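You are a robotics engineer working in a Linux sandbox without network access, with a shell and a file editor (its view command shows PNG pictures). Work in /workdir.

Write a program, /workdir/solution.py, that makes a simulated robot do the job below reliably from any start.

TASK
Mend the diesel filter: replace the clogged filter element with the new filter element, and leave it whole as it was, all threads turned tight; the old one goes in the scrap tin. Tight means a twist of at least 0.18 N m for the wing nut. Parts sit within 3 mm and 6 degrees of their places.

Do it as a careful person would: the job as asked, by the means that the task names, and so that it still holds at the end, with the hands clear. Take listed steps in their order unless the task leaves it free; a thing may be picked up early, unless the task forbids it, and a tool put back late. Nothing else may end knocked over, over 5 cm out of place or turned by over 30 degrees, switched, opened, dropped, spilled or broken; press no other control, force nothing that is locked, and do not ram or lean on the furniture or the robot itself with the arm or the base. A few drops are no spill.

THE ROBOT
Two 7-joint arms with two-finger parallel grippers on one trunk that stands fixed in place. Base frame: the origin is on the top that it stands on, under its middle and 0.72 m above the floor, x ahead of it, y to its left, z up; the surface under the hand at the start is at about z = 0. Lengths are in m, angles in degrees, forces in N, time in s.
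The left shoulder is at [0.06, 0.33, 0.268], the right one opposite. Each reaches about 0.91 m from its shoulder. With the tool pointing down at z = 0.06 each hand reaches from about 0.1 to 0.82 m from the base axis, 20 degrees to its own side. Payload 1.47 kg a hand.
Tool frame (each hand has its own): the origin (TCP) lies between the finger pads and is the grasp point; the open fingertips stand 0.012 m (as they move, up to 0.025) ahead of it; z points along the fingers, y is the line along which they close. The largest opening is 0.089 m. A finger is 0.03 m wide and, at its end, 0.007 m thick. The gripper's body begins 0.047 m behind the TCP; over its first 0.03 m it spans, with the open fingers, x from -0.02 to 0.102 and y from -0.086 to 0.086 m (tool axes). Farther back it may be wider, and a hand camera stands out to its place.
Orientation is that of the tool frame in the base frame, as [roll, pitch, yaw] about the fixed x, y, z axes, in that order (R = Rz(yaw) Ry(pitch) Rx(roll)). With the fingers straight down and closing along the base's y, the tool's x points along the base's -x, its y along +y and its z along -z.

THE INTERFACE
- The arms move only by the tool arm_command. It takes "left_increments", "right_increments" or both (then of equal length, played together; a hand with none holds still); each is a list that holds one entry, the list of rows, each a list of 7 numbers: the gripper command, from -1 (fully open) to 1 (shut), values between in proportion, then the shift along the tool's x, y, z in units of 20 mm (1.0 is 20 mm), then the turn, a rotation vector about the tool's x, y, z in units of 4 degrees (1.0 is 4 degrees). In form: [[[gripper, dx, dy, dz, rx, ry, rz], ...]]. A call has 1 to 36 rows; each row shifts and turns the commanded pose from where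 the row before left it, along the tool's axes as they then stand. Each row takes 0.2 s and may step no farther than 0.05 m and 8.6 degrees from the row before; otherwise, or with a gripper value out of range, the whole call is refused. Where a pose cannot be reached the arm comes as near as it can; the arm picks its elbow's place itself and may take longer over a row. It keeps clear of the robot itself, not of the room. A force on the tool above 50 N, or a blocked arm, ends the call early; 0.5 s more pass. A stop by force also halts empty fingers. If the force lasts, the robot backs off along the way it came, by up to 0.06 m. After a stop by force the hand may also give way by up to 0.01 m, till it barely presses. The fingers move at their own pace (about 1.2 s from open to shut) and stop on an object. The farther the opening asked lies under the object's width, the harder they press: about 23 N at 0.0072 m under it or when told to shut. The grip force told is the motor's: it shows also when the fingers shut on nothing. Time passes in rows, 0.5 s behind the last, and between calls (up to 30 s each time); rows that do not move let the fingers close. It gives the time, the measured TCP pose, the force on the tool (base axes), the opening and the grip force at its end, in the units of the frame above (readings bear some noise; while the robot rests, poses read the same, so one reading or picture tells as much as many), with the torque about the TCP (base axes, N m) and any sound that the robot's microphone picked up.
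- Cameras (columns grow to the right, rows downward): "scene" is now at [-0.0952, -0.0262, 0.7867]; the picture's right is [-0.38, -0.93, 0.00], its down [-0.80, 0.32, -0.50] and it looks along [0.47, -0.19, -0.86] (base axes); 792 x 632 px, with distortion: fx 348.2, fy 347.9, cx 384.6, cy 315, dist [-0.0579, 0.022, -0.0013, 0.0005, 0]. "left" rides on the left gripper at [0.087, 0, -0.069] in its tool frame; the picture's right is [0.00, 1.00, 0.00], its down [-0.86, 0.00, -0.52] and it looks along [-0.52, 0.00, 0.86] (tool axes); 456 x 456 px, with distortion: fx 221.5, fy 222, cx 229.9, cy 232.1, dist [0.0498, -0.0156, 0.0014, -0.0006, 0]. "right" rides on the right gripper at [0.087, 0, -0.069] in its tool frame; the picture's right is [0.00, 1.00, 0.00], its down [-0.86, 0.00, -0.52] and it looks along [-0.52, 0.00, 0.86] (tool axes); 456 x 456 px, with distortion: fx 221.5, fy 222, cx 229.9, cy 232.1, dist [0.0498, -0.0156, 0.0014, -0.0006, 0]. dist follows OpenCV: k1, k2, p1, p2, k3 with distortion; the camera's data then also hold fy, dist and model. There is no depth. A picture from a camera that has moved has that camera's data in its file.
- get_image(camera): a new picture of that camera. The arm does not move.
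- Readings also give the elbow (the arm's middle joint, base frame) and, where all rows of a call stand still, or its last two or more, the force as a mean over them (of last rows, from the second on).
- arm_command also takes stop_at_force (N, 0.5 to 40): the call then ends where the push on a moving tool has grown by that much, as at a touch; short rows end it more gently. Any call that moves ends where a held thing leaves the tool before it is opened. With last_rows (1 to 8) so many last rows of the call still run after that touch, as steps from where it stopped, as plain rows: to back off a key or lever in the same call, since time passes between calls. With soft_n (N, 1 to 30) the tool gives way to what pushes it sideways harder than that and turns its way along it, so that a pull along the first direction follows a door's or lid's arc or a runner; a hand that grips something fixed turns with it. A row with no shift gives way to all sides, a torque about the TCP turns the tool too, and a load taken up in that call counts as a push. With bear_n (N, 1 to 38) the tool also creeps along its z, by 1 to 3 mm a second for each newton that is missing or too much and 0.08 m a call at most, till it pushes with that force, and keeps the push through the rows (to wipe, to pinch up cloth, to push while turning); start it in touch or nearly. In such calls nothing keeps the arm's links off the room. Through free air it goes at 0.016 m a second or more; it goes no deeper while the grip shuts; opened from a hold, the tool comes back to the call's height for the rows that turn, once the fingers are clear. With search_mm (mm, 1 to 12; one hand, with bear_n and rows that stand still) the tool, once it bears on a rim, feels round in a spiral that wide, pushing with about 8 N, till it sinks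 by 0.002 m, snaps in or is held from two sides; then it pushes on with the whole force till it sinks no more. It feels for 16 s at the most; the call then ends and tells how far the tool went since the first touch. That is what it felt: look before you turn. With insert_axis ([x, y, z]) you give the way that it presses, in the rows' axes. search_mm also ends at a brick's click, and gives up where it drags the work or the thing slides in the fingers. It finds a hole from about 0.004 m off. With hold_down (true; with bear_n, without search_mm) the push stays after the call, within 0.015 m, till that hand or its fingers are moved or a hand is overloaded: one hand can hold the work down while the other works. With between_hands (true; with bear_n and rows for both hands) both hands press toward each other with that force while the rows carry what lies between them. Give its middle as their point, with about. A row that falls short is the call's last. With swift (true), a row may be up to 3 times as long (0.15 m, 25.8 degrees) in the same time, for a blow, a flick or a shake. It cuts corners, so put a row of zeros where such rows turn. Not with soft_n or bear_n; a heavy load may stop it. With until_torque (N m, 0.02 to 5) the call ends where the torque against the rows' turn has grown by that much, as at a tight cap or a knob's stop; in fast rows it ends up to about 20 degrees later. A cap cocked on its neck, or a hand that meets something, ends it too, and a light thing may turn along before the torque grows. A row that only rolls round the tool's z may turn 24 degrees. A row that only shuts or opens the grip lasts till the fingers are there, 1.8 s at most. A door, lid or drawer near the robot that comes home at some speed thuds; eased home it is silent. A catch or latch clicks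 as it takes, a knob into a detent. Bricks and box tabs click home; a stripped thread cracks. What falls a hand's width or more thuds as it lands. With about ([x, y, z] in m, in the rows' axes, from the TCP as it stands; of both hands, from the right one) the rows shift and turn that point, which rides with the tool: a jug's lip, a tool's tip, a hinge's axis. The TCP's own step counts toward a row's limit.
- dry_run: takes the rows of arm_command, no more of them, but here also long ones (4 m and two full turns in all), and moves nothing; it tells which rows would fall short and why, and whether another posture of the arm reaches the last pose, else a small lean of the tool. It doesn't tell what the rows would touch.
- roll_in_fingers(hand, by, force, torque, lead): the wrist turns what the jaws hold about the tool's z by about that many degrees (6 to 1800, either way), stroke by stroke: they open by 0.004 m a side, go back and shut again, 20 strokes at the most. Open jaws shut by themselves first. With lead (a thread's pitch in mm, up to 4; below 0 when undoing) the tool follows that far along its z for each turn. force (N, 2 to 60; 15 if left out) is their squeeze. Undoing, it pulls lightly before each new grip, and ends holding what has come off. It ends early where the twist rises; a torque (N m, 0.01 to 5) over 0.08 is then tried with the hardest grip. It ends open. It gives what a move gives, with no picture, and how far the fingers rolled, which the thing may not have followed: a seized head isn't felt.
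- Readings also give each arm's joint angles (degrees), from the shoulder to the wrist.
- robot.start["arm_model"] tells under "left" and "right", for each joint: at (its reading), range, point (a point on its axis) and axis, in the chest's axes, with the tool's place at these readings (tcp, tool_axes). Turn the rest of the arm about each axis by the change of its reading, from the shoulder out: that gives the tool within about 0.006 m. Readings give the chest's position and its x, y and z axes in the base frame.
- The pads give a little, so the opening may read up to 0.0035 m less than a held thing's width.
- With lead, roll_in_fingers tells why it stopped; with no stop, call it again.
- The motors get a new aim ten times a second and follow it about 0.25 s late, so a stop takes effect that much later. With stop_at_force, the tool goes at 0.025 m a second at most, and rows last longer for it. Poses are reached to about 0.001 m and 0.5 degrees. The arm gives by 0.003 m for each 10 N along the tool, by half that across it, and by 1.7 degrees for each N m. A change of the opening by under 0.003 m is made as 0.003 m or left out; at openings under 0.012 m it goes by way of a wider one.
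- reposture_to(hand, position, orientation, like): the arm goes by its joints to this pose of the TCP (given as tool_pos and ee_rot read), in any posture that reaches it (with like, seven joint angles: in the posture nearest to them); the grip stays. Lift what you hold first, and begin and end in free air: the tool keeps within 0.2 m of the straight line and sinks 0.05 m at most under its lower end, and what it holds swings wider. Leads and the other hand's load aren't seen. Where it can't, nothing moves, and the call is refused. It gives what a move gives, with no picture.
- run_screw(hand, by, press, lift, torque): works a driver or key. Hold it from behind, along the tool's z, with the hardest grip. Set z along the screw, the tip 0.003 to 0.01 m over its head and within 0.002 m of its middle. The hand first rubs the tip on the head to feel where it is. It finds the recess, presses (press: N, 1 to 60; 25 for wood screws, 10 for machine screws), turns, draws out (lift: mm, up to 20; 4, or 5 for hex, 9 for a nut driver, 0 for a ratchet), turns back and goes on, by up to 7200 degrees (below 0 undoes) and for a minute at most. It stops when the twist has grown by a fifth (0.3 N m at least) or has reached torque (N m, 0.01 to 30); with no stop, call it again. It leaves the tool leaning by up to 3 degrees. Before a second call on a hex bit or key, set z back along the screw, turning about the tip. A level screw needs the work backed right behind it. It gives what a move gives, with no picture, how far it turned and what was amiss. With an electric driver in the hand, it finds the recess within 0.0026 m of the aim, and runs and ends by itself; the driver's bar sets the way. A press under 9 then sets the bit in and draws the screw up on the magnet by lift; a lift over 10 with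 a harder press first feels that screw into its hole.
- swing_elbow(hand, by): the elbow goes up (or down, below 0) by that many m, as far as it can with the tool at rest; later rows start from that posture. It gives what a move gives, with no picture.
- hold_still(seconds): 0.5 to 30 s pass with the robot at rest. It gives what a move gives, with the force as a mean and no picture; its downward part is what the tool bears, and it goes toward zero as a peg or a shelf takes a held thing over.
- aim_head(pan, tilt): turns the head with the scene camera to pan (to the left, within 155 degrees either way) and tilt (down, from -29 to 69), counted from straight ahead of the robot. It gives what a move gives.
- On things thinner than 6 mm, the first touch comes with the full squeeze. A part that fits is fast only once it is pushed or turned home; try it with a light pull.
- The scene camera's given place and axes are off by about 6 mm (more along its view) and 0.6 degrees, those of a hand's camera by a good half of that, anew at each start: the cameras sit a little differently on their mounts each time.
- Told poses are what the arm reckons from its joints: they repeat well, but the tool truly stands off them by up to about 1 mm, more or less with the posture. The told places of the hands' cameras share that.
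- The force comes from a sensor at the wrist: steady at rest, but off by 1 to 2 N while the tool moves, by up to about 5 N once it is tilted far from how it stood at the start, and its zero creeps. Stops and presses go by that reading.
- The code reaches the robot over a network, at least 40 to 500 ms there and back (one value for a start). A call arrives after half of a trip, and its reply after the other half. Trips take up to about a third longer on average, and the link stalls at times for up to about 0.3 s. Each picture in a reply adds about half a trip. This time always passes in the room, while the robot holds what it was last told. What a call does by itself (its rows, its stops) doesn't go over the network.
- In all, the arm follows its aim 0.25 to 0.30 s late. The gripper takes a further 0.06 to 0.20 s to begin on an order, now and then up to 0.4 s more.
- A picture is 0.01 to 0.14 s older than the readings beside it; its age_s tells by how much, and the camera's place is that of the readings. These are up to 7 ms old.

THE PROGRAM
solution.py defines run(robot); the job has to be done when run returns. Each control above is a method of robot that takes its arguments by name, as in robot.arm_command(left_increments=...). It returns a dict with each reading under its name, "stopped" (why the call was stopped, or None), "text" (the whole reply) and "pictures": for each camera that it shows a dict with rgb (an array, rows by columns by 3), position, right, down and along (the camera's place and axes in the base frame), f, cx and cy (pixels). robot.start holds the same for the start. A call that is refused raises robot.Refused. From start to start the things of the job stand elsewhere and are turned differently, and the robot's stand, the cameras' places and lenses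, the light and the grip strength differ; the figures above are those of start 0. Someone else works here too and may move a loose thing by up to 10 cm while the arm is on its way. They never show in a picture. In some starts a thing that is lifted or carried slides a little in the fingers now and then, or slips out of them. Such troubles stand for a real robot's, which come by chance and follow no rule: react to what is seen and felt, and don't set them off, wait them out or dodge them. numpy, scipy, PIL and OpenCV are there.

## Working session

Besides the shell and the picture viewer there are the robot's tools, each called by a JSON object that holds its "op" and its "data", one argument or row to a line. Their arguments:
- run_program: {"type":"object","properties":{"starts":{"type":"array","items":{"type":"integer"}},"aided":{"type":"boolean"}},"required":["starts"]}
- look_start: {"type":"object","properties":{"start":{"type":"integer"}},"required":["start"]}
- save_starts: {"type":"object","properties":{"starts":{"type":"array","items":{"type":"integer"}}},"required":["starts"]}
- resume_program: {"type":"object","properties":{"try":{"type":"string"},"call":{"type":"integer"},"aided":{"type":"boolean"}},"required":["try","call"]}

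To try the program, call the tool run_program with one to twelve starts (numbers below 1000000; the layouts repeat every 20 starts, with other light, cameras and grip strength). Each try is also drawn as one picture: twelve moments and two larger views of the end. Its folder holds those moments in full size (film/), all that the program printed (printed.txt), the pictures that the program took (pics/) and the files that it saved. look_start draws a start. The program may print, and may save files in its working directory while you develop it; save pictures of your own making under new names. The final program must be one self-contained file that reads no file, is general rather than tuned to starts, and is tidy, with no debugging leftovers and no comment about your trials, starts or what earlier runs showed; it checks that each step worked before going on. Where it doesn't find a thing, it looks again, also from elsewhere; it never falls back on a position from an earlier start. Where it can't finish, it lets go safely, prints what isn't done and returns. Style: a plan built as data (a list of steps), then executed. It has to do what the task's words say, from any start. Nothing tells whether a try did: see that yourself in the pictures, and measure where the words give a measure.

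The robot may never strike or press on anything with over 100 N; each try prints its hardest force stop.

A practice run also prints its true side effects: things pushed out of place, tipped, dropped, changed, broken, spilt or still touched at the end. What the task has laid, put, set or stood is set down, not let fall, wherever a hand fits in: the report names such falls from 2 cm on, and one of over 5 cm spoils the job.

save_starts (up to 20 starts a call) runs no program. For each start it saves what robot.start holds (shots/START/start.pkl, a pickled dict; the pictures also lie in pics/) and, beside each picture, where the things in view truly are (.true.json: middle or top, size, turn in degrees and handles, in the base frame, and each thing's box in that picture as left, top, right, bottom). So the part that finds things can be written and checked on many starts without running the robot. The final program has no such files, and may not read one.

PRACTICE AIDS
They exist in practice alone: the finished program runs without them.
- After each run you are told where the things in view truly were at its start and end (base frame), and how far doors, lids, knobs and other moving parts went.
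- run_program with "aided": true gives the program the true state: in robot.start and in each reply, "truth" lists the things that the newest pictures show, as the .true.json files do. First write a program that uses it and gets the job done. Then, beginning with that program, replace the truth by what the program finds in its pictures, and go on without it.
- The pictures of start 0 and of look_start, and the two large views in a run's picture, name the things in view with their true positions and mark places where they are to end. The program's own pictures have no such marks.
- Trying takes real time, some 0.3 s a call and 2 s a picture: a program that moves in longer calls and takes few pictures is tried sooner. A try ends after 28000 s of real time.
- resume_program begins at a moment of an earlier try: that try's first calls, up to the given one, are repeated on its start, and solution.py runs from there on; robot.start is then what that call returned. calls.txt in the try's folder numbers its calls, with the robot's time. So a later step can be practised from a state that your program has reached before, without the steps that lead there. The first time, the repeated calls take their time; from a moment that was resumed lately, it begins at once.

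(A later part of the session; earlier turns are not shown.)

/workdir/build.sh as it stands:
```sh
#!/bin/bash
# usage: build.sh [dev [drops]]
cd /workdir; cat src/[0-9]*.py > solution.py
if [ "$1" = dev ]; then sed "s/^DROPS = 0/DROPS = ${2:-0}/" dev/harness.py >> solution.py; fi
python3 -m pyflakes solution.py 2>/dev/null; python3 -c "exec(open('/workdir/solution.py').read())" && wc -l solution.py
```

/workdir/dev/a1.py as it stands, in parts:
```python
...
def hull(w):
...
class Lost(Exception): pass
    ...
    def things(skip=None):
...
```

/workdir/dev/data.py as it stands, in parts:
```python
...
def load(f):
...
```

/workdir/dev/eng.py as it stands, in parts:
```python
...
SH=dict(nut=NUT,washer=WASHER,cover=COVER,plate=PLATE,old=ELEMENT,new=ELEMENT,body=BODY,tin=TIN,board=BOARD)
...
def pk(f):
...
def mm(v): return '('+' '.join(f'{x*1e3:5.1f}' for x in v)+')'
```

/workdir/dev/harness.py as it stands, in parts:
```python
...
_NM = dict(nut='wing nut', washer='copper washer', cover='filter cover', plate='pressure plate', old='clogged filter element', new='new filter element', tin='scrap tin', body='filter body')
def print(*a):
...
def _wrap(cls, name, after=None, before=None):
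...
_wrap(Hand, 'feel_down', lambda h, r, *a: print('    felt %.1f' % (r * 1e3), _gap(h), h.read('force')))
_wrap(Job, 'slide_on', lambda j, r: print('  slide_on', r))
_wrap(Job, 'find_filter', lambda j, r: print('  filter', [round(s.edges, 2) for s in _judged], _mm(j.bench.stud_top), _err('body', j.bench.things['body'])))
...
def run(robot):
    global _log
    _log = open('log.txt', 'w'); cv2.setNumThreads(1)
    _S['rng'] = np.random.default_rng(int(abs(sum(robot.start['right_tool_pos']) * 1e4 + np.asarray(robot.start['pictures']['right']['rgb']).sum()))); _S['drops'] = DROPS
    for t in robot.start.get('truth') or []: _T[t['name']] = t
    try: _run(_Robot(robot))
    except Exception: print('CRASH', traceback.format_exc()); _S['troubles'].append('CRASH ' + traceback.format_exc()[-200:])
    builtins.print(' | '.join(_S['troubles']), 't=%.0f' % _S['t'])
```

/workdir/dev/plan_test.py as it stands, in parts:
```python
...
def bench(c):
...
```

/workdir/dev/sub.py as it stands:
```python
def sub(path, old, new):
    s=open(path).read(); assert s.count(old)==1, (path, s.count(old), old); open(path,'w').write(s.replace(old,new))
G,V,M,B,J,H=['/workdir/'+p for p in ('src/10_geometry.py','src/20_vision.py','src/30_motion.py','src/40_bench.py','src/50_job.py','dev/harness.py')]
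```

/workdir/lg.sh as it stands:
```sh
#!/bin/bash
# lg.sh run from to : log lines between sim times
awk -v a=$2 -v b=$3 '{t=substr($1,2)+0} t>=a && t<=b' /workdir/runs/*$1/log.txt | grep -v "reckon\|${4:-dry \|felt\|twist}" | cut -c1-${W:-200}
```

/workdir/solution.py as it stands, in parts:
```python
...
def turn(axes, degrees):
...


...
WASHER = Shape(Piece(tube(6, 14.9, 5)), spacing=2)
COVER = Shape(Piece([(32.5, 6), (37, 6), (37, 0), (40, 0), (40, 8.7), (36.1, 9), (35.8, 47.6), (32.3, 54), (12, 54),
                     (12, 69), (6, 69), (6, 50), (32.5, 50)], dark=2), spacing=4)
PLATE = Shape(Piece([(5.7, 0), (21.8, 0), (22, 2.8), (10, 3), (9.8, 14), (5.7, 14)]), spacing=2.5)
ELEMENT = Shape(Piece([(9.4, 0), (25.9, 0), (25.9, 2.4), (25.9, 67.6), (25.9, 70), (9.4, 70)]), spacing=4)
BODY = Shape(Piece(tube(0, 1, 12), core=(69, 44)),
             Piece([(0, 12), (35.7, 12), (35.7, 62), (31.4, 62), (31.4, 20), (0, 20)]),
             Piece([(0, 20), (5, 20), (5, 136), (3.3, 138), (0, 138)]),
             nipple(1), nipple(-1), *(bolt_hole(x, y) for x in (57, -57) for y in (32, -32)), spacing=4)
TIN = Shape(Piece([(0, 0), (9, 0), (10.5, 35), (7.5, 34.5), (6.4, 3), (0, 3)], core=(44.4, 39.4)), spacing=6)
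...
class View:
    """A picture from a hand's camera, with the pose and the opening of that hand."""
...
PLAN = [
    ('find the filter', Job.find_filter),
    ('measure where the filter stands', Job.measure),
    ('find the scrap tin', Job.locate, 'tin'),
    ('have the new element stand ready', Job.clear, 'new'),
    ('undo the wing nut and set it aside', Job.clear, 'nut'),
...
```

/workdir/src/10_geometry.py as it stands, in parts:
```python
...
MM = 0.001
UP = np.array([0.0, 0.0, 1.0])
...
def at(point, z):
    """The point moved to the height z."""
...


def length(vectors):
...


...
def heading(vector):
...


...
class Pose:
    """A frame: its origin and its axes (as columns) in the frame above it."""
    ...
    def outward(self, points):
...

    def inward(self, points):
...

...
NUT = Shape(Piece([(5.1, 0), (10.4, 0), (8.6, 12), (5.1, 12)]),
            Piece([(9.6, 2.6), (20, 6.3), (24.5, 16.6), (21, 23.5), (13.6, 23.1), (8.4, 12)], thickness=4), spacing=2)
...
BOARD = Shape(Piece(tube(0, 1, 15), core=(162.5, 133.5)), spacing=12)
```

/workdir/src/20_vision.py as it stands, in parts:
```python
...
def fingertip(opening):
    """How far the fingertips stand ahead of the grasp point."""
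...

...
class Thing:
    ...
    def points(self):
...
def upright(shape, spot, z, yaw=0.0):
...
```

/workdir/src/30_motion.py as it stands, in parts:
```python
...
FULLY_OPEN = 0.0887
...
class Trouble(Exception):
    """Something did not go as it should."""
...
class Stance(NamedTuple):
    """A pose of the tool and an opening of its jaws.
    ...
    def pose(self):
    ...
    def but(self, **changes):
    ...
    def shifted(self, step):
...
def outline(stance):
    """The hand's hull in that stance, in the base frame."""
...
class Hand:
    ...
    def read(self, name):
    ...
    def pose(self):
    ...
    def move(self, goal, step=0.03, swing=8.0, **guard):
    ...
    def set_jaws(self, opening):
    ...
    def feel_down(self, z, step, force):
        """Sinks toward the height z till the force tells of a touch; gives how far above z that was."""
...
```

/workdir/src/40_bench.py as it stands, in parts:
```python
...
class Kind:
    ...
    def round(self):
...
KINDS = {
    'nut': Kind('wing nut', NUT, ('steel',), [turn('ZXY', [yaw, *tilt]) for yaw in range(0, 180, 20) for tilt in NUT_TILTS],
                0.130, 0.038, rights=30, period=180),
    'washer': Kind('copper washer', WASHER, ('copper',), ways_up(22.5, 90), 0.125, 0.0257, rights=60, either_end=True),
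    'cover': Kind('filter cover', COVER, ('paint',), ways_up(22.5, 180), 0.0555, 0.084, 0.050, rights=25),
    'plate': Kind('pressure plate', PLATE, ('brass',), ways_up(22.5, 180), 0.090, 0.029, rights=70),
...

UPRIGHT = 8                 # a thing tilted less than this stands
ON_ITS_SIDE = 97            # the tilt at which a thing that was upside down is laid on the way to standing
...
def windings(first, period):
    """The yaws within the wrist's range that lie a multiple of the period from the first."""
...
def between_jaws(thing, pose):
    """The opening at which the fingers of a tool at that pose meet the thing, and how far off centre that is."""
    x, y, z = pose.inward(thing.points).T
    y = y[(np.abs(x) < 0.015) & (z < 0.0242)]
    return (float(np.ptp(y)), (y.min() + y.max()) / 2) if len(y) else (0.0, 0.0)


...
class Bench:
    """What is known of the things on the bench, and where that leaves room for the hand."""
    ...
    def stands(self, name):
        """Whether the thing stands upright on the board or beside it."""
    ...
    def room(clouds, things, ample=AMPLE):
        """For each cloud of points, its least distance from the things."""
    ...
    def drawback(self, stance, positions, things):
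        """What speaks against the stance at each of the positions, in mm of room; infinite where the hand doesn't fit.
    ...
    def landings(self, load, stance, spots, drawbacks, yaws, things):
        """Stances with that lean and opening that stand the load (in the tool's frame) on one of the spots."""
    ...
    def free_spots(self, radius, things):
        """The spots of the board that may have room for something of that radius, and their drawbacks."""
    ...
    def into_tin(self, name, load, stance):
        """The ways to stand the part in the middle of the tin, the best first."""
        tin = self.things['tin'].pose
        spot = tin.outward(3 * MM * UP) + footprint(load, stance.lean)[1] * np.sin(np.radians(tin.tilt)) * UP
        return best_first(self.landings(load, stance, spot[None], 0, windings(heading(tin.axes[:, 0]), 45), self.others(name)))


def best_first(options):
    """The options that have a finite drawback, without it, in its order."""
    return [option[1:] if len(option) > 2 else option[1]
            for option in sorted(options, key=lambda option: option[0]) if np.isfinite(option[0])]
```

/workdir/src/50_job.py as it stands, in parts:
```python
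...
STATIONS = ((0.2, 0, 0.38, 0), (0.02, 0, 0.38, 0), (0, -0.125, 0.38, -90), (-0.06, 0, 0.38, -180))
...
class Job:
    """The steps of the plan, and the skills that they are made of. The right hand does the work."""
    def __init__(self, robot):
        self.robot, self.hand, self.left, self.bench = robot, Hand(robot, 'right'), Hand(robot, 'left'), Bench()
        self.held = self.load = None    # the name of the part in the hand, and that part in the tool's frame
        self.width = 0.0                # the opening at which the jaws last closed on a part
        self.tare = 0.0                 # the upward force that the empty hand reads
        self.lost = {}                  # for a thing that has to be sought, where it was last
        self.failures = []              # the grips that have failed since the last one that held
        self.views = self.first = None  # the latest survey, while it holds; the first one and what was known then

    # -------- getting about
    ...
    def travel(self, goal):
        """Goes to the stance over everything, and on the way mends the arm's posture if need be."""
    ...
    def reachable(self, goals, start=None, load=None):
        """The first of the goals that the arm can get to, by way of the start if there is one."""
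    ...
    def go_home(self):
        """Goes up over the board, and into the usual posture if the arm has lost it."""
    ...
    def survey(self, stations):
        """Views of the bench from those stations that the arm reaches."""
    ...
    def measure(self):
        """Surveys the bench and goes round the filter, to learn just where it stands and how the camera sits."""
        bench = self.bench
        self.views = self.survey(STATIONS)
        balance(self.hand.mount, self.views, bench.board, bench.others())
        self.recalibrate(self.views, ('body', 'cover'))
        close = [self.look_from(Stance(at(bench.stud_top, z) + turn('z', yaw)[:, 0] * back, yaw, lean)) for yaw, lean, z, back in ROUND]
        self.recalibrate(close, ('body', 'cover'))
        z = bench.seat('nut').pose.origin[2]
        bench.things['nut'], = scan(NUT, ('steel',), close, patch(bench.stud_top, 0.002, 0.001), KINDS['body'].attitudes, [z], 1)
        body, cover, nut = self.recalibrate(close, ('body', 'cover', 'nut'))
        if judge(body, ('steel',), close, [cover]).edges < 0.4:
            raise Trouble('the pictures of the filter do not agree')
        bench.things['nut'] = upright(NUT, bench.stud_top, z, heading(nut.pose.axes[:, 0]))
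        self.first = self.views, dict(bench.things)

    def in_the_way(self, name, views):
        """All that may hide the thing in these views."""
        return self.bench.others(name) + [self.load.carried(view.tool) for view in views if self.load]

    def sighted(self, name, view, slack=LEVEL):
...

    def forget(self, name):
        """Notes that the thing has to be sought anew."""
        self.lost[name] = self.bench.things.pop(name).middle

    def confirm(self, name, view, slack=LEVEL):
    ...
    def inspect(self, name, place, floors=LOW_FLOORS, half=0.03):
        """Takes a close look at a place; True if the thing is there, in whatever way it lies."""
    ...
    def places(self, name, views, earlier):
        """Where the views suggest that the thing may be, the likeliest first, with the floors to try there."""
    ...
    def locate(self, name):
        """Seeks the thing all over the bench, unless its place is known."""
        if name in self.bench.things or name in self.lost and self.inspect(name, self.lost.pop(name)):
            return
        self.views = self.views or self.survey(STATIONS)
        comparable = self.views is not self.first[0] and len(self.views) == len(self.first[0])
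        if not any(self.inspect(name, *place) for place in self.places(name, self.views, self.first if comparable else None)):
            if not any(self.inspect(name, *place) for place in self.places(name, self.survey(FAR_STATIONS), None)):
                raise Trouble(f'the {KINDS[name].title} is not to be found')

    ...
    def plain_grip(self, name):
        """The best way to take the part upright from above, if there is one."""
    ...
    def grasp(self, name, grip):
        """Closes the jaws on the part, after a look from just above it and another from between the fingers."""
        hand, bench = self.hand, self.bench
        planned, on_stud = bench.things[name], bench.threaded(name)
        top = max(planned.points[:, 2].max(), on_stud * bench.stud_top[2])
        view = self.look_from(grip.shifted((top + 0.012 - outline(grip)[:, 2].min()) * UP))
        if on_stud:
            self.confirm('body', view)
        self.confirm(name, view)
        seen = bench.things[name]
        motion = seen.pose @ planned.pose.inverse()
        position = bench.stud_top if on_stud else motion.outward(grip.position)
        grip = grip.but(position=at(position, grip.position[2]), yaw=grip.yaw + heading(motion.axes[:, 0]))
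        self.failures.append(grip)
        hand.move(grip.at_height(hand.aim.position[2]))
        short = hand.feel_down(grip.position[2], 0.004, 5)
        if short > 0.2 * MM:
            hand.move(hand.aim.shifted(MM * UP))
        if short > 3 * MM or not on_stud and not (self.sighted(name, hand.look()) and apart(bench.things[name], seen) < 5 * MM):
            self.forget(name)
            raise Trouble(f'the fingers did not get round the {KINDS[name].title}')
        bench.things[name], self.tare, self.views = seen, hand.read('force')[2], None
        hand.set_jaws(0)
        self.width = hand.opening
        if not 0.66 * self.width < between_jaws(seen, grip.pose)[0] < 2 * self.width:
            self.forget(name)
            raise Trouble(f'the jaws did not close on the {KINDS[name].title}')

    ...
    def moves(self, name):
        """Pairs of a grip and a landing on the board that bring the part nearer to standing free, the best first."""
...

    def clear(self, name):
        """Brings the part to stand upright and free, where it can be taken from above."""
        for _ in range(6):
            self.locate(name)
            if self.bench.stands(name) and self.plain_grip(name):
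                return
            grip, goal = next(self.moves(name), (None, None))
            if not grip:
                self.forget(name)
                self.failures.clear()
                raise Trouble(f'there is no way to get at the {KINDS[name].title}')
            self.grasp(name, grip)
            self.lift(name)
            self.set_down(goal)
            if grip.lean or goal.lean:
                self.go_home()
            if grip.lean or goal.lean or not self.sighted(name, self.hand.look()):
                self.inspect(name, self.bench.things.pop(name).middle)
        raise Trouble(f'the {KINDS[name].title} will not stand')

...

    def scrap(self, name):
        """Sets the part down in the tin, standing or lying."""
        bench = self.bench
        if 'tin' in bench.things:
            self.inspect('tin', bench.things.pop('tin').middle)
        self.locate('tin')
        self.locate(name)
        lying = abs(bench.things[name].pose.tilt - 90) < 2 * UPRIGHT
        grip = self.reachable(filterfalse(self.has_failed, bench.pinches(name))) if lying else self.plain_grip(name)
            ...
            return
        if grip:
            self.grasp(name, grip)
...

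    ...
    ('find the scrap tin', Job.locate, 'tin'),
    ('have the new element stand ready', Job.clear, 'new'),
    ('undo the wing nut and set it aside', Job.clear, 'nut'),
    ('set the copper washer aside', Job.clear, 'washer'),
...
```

```bash
cd /workdir && python3 - <<'E'
exec(open('dev/sub.py').read())
sub(B,'''    y = y[(np.abs(x) < 0.015) & (z < 0.0242)]
''','''    y = y[(np.abs(x) < 0.015) & (np.abs(y) < FULLY_OPEN / 2) & (z < 0.0242)]
''')
sub(B,'''        return best_first(self.landings(load, stance, spot[None], 0, windings(heading(tin.axes[:, 0]), 45), self.others(name)))
''','''        return best_first(self.landings(load, stance, spot[None], 0, windings(heading(tin.axes[:, 0]), 45), self.others(name)))

    def tin_grips(self):
        """For a tin that hangs over the board's edge: grips on its wall, and the shift that draws it onto the board."""
        tin, others, halves = self.things['tin'], self.others('tin'), BOARD.hull.max(0) - 0.012
        middle = self.board.pose.inward(tin.middle)
        shift = at(self.board.pose.axes @ (np.clip(middle, -halves, halves) - middle), 0)
        if tin.pose.tilt < 5 or not 5 * MM < length(shift) < 0.042 or self.room(tin.points + shift, others) < 3 * MM:
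            return [], shift
        rim = max(tin.pose.outward(TIN_RIMS), key=lambda point: point[2])
        grips = [Stance(rim + 0.01 * UP, yaw, 0, 0.026) for yaw in windings(heading(rim - tin.middle) + 90, 180)]
        return best_first([(self.drawback(grip, grip.position + [0 * shift, shift], others).max(), grip) for grip in grips]), shift

    def drags(self, name):
        """The ways to draw a low part to a free spot with a corner of the shut fingers, the best first.

        Each is the stance that touches its top, and the shift.
        """
        thing, others, options = self.things[name], self.others(name), []
        tops = thing.points[thing.points[:, 2] > thing.points[:, 2].max() - MM]
        spots, drawbacks = self.free_spots(thing.shape.radius + 0.015, others)
        ways = np.linspace(0, 1, 5)[:, None] * ((spots - thing.middle) * [1, 1, 0])[:, None]
        handy = [(cost, way) for cost, way in zip(drawbacks, ways) if 0.025 < length(way[-1]) < 0.06
                 and self.room(thing.points + way[1:, None] + 2 * MM * UP, [self.board, *others]).min() > 0]
        for cost, way in sorted(handy, key=lambda option: option[0])[:8] if np.ptp(thing.points[:, 2]) < 0.04 else ():
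            spot = 0.7 * tops[np.argmax(tops @ way[-1])] + 0.3 * tops.mean(0)
            for yaw, lean in product(windings(0, 30), (-25, -15, 20, 35)):
                stance = Stance(np.zeros(3), yaw, lean, 0)
                touch = spot - stance.pose.outward(np.array([-0.015 * np.sign(lean), 0, fingertip(0)]))
                options.append((0.3 * cost + self.drawback(stance, touch + way, others).max(), stance.but(position=touch), way[-1]))
        return best_first(options)
''')
sub(B,'''UPRIGHT = 8 ''','''TIN_RIMS = np.array([(53.4, 0, 35), (0, 48.4, 35), (-53.4, 0, 35), (0, -48.4, 35)]) * MM    # the middle of each side

UPRIGHT = 8 ''')
sub(J,'''        bench.things['nut'] = upright(NUT, bench.stud_top, z, heading(nut.pose.axes[:, 0]))
        self.first = self.views, dict(bench.things)
''','''        bench.things['nut'] = upright(NUT, bench.stud_top, z, heading(nut.pose.axes[:, 0]))

    def take_stock(self):
        """Keeps a survey of the bench, against which a part that gets lost will stand out."""
        self.views = self.views or self.survey(STATIONS)
        self.stock = self.views, dict(self.bench.things)
''')
sub(J,'''        self.views = self.first = None  # the latest survey, while it holds; the first one and what was known then
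''','''        self.views = self.stock = None  # the latest survey, while it holds; an early one and what was known then
''')
sub(J,'''        comparable = self.views is not self.first[0] and len(self.views) == len(self.first[0])
        if not any(self.inspect(name, *place) for place in self.places(name, self.views, self.first if comparable else None)):
''','''        comparable = self.stock and self.views is not self.stock[0] and len(self.views) == len(self.stock[0])
        if not any(self.inspect(name, *place) for place in self.places(name, self.views, self.stock if comparable else None)):
''')
sub(J,'''    def forget(self, name):
        """Notes that the thing has to be sought anew."""
        self.lost[name] = self.bench.things.pop(name).middle
''','''    def forget(self, name, shift=0):
        """Notes that the thing has to be sought anew, first at that shift from where it was."""
        self.lost[name] = self.bench.things.pop(name).middle + shift
''')
sub(J,'''< between_jaws(seen, grip.pose)[0] < 2 * self.width:''','''< between_jaws(seen, grip.pose)[0] < 2 * self.width + 1.5 * MM:''')
sub(J,'''    def clear(self, name):
        """Brings the part to stand upright and free, where it can be taken from above."""
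        for _ in range(6):
            self.locate(name)
            if self.bench.stands(name) and self.plain_grip(name):
                return
            grip, goal = next(self.moves(name), (None, None))
            if not grip:
                self.forget(name)
                self.failures.clear()
                raise Trouble(f'there is no way to get at the {KINDS[name].title}')
            self.grasp(name, grip)
''','''    def drag(self, name):
        """Draws a low part out of a tight place with the fingertips on its top; False if there is no way to."""
        hand = self.hand
        for touch, shift in self.bench.drags(name)[:16]:
            if self.reachable([touch.shifted(shift)], touch):
                self.travel(touch.shifted(0.015 * UP))
                self.forget(name, 0.7 * shift)
                self.views = None
                if hand.feel_down(touch.position[2] - 0.005, 0.002, 2.5) < 0.01:
                    hand.move(hand.aim.shifted(-1.5 * MM * UP))
                    hand.move(hand.aim.shifted(shift), 0.004)
                self.go_home()
                return True
        return False

    def clear(self, name):
        """Brings the part to stand upright and free, where it can be taken from above."""
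        for _ in range(8):
            self.locate(name)
            if self.bench.stands(name) and self.plain_grip(name):
                return
            grip, goal = next(self.moves(name), (None, None))
            if not grip or len(self.failures) > 2:
                self.failures.clear()
                if self.drag(name):
                    continue
            if not grip:
                self.forget(name)
                raise Trouble(f'there is no way to get at the {KINDS[name].title}')
            self.grasp(name, grip)
''')
sub(J,'''    def scrap(self, name):''','''    def steady_tin(self):
        """Draws the tin by its wall onto the board if it hangs over the edge, from where it would slide off."""
        hand = self.hand
        self.locate('tin')
        grips, shift = self.bench.tin_grips()
        grip = self.reachable(filterfalse(self.has_failed, grips))
        if grip:
            self.grasp('tin', grip)
            self.forget('tin', shift)
            hand.move(hand.aim.shifted(shift), 0.004, stop_at_force=6)
            hand.set_jaws(grip.opening)
            self.locate('tin')

    def scrap(self, name):''')
sub(J,'''    ('have the new element stand ready', Job.clear, 'new'),
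''','''    ('find the new element', Job.locate, 'new'),
    ('have the scrap tin stand firm', Job.steady_tin),
    ('note how the bench looks', Job.take_stock),
    ('have the new element stand ready', Job.clear, 'new'),
''')
sub(J,'tries=7','tries=10')
sub(H,"_wrap(Job, 'slide_on'","_wrap(Job, 'drag', lambda j, r, name: print('  drag', r, _T.get(_NM[name], {}).get('centre')), lambda j, name: print(' DRAG', name))\n_wrap(Job, 'slide_on'")
E
cat > /tmp/tdrag.py <<'E'
exec(open('/workdir/dev/eng.py').read())
C=pickle.load(open('/workdir/dev/drops.pkl','rb'))
def show(b,name,tag):
    t0=time.time(); D=b.drags(name); t=b.things[name]
    print(tag,name,mm(t.middle-at(b.stud_top,0)),len(D),round(time.time()-t0,1))
    for g,s in D[:2]:
        o=outline(g); print('    ',mm(g.position),g.yaw,g.lean,mm(s),'low',mm(o[o[:,2].argmin()]-t.middle),'room',mm([b.room(o,b.others(name))]))
for c in C:
    if c[0] in ('drop19 drop300 drop163 drop207 drop246 drop394 drop411 drop422').split():
        b=Bench(); b.things={k:Thing(SH[k],Pose(*x)) for k,x in c[2].items()}; b.board=Thing(BOARD,Pose(*c[3])); show(b,c[1],c[0])
for n in (88,93):
    v=pk(G(f'023_start166/{n:03d}_*.pk')[0]); b=Bench(); b.things=v.things; b.board=Thing(BOARD,Pose(*v.d['board'])); show(b,'washer',n)
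for run in ('023_start161/017','023_start165/017','023_start175/017','023_start160/017'):
    v=pk(G(f'{run}_*.pk')[0]); b=Bench(); b.things=v.things; b.board=Thing(BOARD,Pose(*v.d['board'])); g,s=b.tin_grips(); print(run,mm(s),[(mm(x.position),round(x.yaw),mm(between_jaws(b.things['tin'],x.pose))) for x in g])
E
python3 /tmp/tdrag.py; grep -n "" runs/023_start166/calls.txt | sed -n '525,560p' | cut -c1-110
```

```text
drop19 plate ( 41.6 -81.7  29.9) 45 1.0
     (390.8  24.5  78.9) -240.0 -15 (-47.8 -30.8  -0.0) low (  9.0  11.4  21.0) room ( 12.0)
     (387.8  21.6  78.9) -210.0 -15 (-47.8 -30.8  -0.0) low (  6.5  13.9  21.0) room ( 12.0)
drop163 washer (-60.8 -15.0  17.5) 42 1.9
     (276.8  77.7  49.1) -180.0 35 (-36.8   6.9  -0.0) low (-10.3   8.9   2.5) room (  5.7)
     (276.7  75.0  49.1) -180.0 35 (-36.8  -5.2  -0.0) low (-10.4   6.2   2.5) room (  5.7)
drop207 washer (-87.9  23.3  17.5) 84 2.1
     (256.7 221.6  49.1) -180.0 35 ( -8.6  31.5  -0.0) low ( -2.1  17.2   2.5) room ( 12.0)
     (257.0 222.7  49.1) -210.0 35 ( -8.6  31.5  -0.0) low (  1.4  16.3   2.5) room ( 12.0)
drop246 washer (-41.8 -85.0  17.5) 38 2.3
     (295.0 106.1  49.1) -180.0 35 (-55.1  18.6  -0.0) low (-10.1   9.7   2.5) room (  3.0)
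     (299.8 104.8  49.0) 0.0 -25 (-42.9   6.5  -0.0) low (-10.3  -5.6   2.5) room (  6.5)
drop300 plate (  7.9 -168.0  26.9) 4 0.5
     (347.1 -74.2  74.3) -120.0 -15 ( 10.7 -41.0  -0.0) low (-13.3  12.5  19.4) room (  2.5)
     (344.2 -71.3  74.3) -150.0 -15 ( 10.7 -41.0  -0.0) low (-10.8  15.0  19.4) room (  2.3)
drop394 washer ( 62.2  28.5  17.5) 69 2.1
     (370.8  78.8  49.1) 30.0 35 ( 23.6  23.4  -0.0) low ( 10.6   1.6   2.5) room (  7.8)
     (372.5  76.7  49.1) 30.0 35 ( 35.8  23.4  -0.0) low ( 12.3  -0.5   2.5) room (  9.0)
drop411 washer ( 52.6   9.0  25.1) 0 0.0
drop422 washer (-60.9  -2.7  17.5) 60 2.4
     (277.3  83.1  49.1) -180.0 35 (-36.5 -17.3  -0.0) low ( -9.2   2.2   2.5) room (  7.1)
     (276.1  87.0  49.1) -180.0 35 (-36.5  -5.2  -0.0) low (-10.4   6.1   2.5) room (  7.0)
88 washer ( 61.3 -38.9  17.5) 71 2.1
     (421.8  44.2  49.1) -60.0 35 ( 36.6 -30.2  -0.0) low (  2.4  -9.6   2.5) room (  8.5)
     (419.9  42.2  49.1) -60.0 35 ( 36.6 -42.3  -0.0) low (  0.5 -11.6   2.5) room (  8.3)
93 washer ( 59.3 -43.6  17.5) 72 2.1
     (420.0  39.8  49.1) -60.0 35 ( 38.6 -25.4  -0.0) low (  2.6  -9.3   2.5) room (  9.6)
     (420.7  40.9  49.1) -60.0 35 ( 26.4 -13.3  -0.0) low (  3.3  -8.1   2.5) room (  9.5)
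023_start161/017 ( 34.5   0.0   0.0) [('(186.9 -40.1  66.3)', -86, '(  4.1   0.5)')]
023_start165/017 ( 38.6   0.1   0.0) [('(230.9 -43.9  62.7)', -64, '(  4.2   0.1)'), ('(230.9 -43.9  62.7)', -244, '(  4.2  -0.1)')]
023_start175/017 ( 32.4  -0.0   0.0) [('(189.2 -105.6  64.2)', -105, '(  3.9   0.3)')]
023_start160/017 (  0.0   0.0   0.0) []
525:525 1075.1 s arm_command
526:526 1075.7 s dry_run
527:527 1079.5 s arm_command
528:528 1085.2 s hold_still
529:529 1086.5 s arm_command
530:530 1086.9 s dry_run
531:531 1088.1 s arm_command
532:532 1088.6 s dry_run
533:533 1093.0 s arm_command
534:534 1094.2 s arm_command
535:535 1094.7 s get_image
536:536 1096.2 s arm_command
537:537 1097.8 s arm_command
538:538 1099.0 s arm_command
539:539 1099.5 s get_image
540:540 1101.1 s arm_command
541:541 1102.7 s arm_command
542:542 1103.9 s arm_command
543:543 1104.4 s get_image
544:544 1114.7 s dry_run
545:545 1116.2 s dry_run
546:546 1117.4 s arm_command
547:547 1120.0 s arm_command
548:548 1122.1 s arm_command
549:549 1122.7 s get_image
550:550 1124.5 s arm_command
551:551 1126.4 s arm_command
552:552 1126.8 s get_image
553:553 1129.6 s arm_command
554:554 1132.1 s hold_still
555:555 1134.1 s arm_command
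556:556 1137.3 s arm_command
557:557 1137.8 s dry_run
558:558 1141.7 s arm_command
559:559 1144.0 s reposture_to
```

```bash
cd /workdir && cat > dev/resume.py <<'E'

# ---- DEV resume: state from a pk file
import glob as _glob
_SH = dict(nut=NUT, washer=WASHER, cover=COVER, plate=PLATE, old=ELEMENT, new=ELEMENT, body=BODY, tin=TIN)
def _view(f, m):
    d = pickle.load(open(f, 'rb')); p = dict(d['pic']); p['rgb'] = cv2.imdecode(p['rgb'], 1); r = d['rep']
    return View(p, m, Pose(r['right_tool_pos'], turn('xyz', r['right_ee_rot'])), float(r['right_width'])), d
_init = Job.__init__
def _restored(j, robot):
    _init(j, robot); m = j.hand.mount
    d = pickle.load(open(_glob.glob(f'/workdir/runs/{R_RUN}/{R_PK:03d}_*.pk')[0], 'rb')); a = d['mount']
    m.offset = Pose(a[0], a[1]); m.bias = a[2]; m.seat = Pose(a[3], a[4]); m.gain = a[5]
    j.bench.things = {k: Thing(_SH[k], Pose(*x)) for k, x in d['things'].items()}; j.bench.board = Thing(BOARD, Pose(*d['board']))
    V = [_view(_glob.glob(f'/workdir/runs/{R_RUN}/{k:03d}_*.pk')[0], m) for k in (1, 2, 3, 4)]
    j.stock = [v for v, _ in V], {k: Thing(_SH[k], Pose(*x)) for k, x in V[-1][1]['things'].items()}
    aim = j.hand.aim; q7 = j.hand.read('joint angles')[6]; yaw = aim.yaw
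    j.hand.aim = aim.but(yaw=yaw + 360 * round((-127 - q7 - yaw) / 360), opening=j.hand.opening)
    _T.update(d['all']); _S['n'] = 200; R_PREP(j)
Job.__init__ = _restored
PLAN[:] = PLAN[[i for i, s in enumerate(PLAN) if R_STEP in s[0]][0]:][:R_COUNT]
E
cat > res.sh <<'E'
#!/bin/bash
# res.sh run pk step count [prep-lambda-body]
cd /workdir; ./build.sh dev; echo "R_RUN, R_PK, R_STEP, R_COUNT = '$1', $2, '$3', $4
def R_PREP(j): ${5:-pass}" >> solution.py; cat dev/resume.py >> solution.py
E
chmod +x res.sh; sed -i "s/np.asarray(robot.start\['pictures'\]\['right'\]\['rgb'\]).sum()/np.asarray(robot.start.get('pictures', {}).get('right', {}).get('rgb', 0)).sum()/" dev/harness.py; ./res.sh 023_start166 92 'fit the copper washer' 1
```

```text
1893 solution.py
```

{"op": "resume_program", "data": {
  "try": "023_start166",
  "call": 542,
  "aided": true
}}

```text
start 166: the program ran to its end; ended at 1243 s after 72 calls; force stops 0; side effects: none; picture: runs/027_start166/film.png
truly, at the start (base frame, m): new filter element middle [0.561, -0.078, 0.025], turned -84.0 degrees; filter cover middle [0.35, 0.091, 0.106], turned -90.0 degrees; copper washer middle [0.35, 0.091, 0.143], turned -90.0 degrees; wing nut middle [0.35, 0.091, 0.157], turned -90.0 degrees; scrap tin middle [0.266, -0.086, 0.033], turned 28.0 degrees; rubber seal middle [0.371, -0.209, 0.033], turned -90.0 degrees; rubber seal middle [0.429, -0.209, 0.033], turned -90.0 degrees; filter body middle [0.35, 0.091, 0.084], turned -90.0 degrees; rubber seal middle [0.313, -0.209, 0.033], turned -90.0 degrees; rubber seal middle [0.255, -0.209, 0.033], turned -90.0 degrees; filter board middle [0.35, 0.016, 0.008], turned -90.0 degrees; dust ring middle [0.371, -0.289, 0.033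], turned -90.0 degrees; dust ring middle [0.429, -0.289, 0.033], turned -90.0 degrees; dust ring middle [0.313, -0.289, 0.033], turned -90.0 degrees; dust ring middle [0.255, -0.289, 0.033], turned -90.0 degrees; thick short bolt middle [0.502, 0.319, 0.011], turned 67.0 degrees
truly, at the end (base frame, m): new filter element middle [0.349, 0.091, 0.07], turned -75.0 degrees; filter cover middle [0.351, 0.091, 0.106], turned -91.0 degrees; copper washer middle [0.35, 0.091, 0.143], turned 72.0 degrees; wing nut middle [0.453, 0.112, 0.027], turned 45.0 degrees; clogged filter element middle [0.268, -0.085, 0.054], turned -107.0 degrees; scrap tin middle [0.266, -0.086, 0.033], turned 28.0 degrees; filter body middle [0.35, 0.091, 0.084], turned -90.0 degrees; filter board middle [0.35, 0.016, 0.008], turned -90.0 degrees; thick short bolt middle [0.502, 0.319, 0.011], turned 67.0 degrees; rubber seal middle [0.371, -0.209, 0.033], turned -90.0 degrees; rubber seal middle [0.313, -0.209, 0.033], turned -90.0 degrees; rubber seal middle [0.429, -0.209, 0.033], turned -90.0 degrees; rubber seal middle [0.255, -0.209, 0.033], turned -90.0 degrees; small nut middle [0.526, 0.337, 0.007], turned -30.0 degrees; small nut middle [0.542, 0.326, 0.007], turned -50.0 degrees; thin short bolt middle [0.528, 0.355, 0.009], turned 105.0 degrees
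truly, parts that move: ball stud turns from 0 (shut) to 22 (open) degrees: -0 at the start, -0 to -0 on the way, -0 at the end
1242:The filter is mended. t=1242
```

```bash
cd /workdir && W=200 ./lg.sh 027_start166 0 2000 "dry "
```

```text
[0] STEP fit_washer call None cpu 2
[1117]   REPOSTURE [ -30.2   -6.4   73.5   93.6    6.    88.2 -136.9] (371.0 15.9 380.0) y0 l0 w89
[1121]    ->  [  40.9   -1.4    7.    93.5    0.2   88.2 -132.2]
[1130]   places washer ['(416.0 50.0)', '(351.1 91.0)', '(296.0 -66.0)', '(504.0 -96.0)', '(314.0 -204.0)', '(252.0 -204.0)'] [0.41, 0.047, 0.018]
[1146]   inspect p206 True (416.0 50.0 10.2) washer e=0.80 c=0.80 x=508 at (410.2 47.4 17.5) tilt 2 | true d=(0.2 0.4 -0.5) tilt 0
[1146]  DRAG washer
[1170]   #32 stopped in row 10 (right hand): TOUCH [0.42, 0.0402, 0.0485] [-0.8, 0.3, 0.9] w 0.0
[1170]     felt 4.4 (0.2 0.0 0.0) [-0.12 -0.1   0.09] [-0.8  0.3  0.9]
[1181]   REPOSTURE [  3.4  -7.4  43.2 102.7   5.1  82.5 -44. ] (351.0 15.9 350.0) y-90 l0 w89
[1183]    ->  [ 4.910e+01 -5.300e+00  7.000e-01  1.028e+02  1.000e-01  8.220e+01
 -4.010e+01]
[1183]   drag True [0.447, 0.022, 0.018]
[1199]   inspect p209 True (437.3 29.6 17.5) washer e=0.81 c=0.71 x=541 at (447.3 22.8 17.2) tilt 1 | true d=(0.3 0.8 -0.8) tilt 0
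[1199]  grasp washer (447.3 22.8 40.7) y-210 l0 w46
[1210]   sighted p210 True washer e=0.68 c=0.68 x=292 at (446.9 22.3 17.5) tilt 0 | true d=(-0.1 0.3 -0.5) tilt 0
[1214]     felt 0.0 (-0.7 -0.3 -0.3) [-0.12  0.19  0.1 ] [0.  0.4 0.5]
[1214]   sighted p211 True washer e=0.66 c=0.56 x=317 at (446.6 22.4 17.5) tilt 0 | true d=(-0.4 0.4 -0.5) tilt 0
[1217]   grasped washer (446.9 22.3 40.7) y-210 l0 w0 w 0.0284
[1228]   sighted p212 True body e=0.75 c=-0.33 x=836 at (350.6 90.9 84.1) tilt 0 | true d=(0.6 -0.1 0.1) tilt 0
[1230]   line_up p212 (0.0 0.0) load (-0.4 0.1 25.7) firm/slid e 0.86 0.88 slid-firm (0.5 0.0 -0.5) tilt 1 true off stud (0.0 -1.0) aim-meas (0.0 0.6 0.3)
[1235]   #66 stopped in row 19 (right hand): TOUCH [0.3503, 0.0911, 0.1656] [-0.2, -0.1, 0.8] w 0.0284
[1242]   sighted p213 True body e=0.74 c=-0.26 x=803 at (350.8 90.7 84.1) tilt 0 | true d=(0.8 -0.3 0.1) tilt 0
[1242]   sighted p213 True washer e=0.76 c=0.59 x=222 at (350.8 90.9 142.1) tilt 0 | true d=(0.8 -0.1 -0.9) tilt 0
[1242]   slide_on True
[1242] The filter is mended.
```

```bash
cd /workdir
./build.sh dev 1
```

```text
1893 solution.py
```

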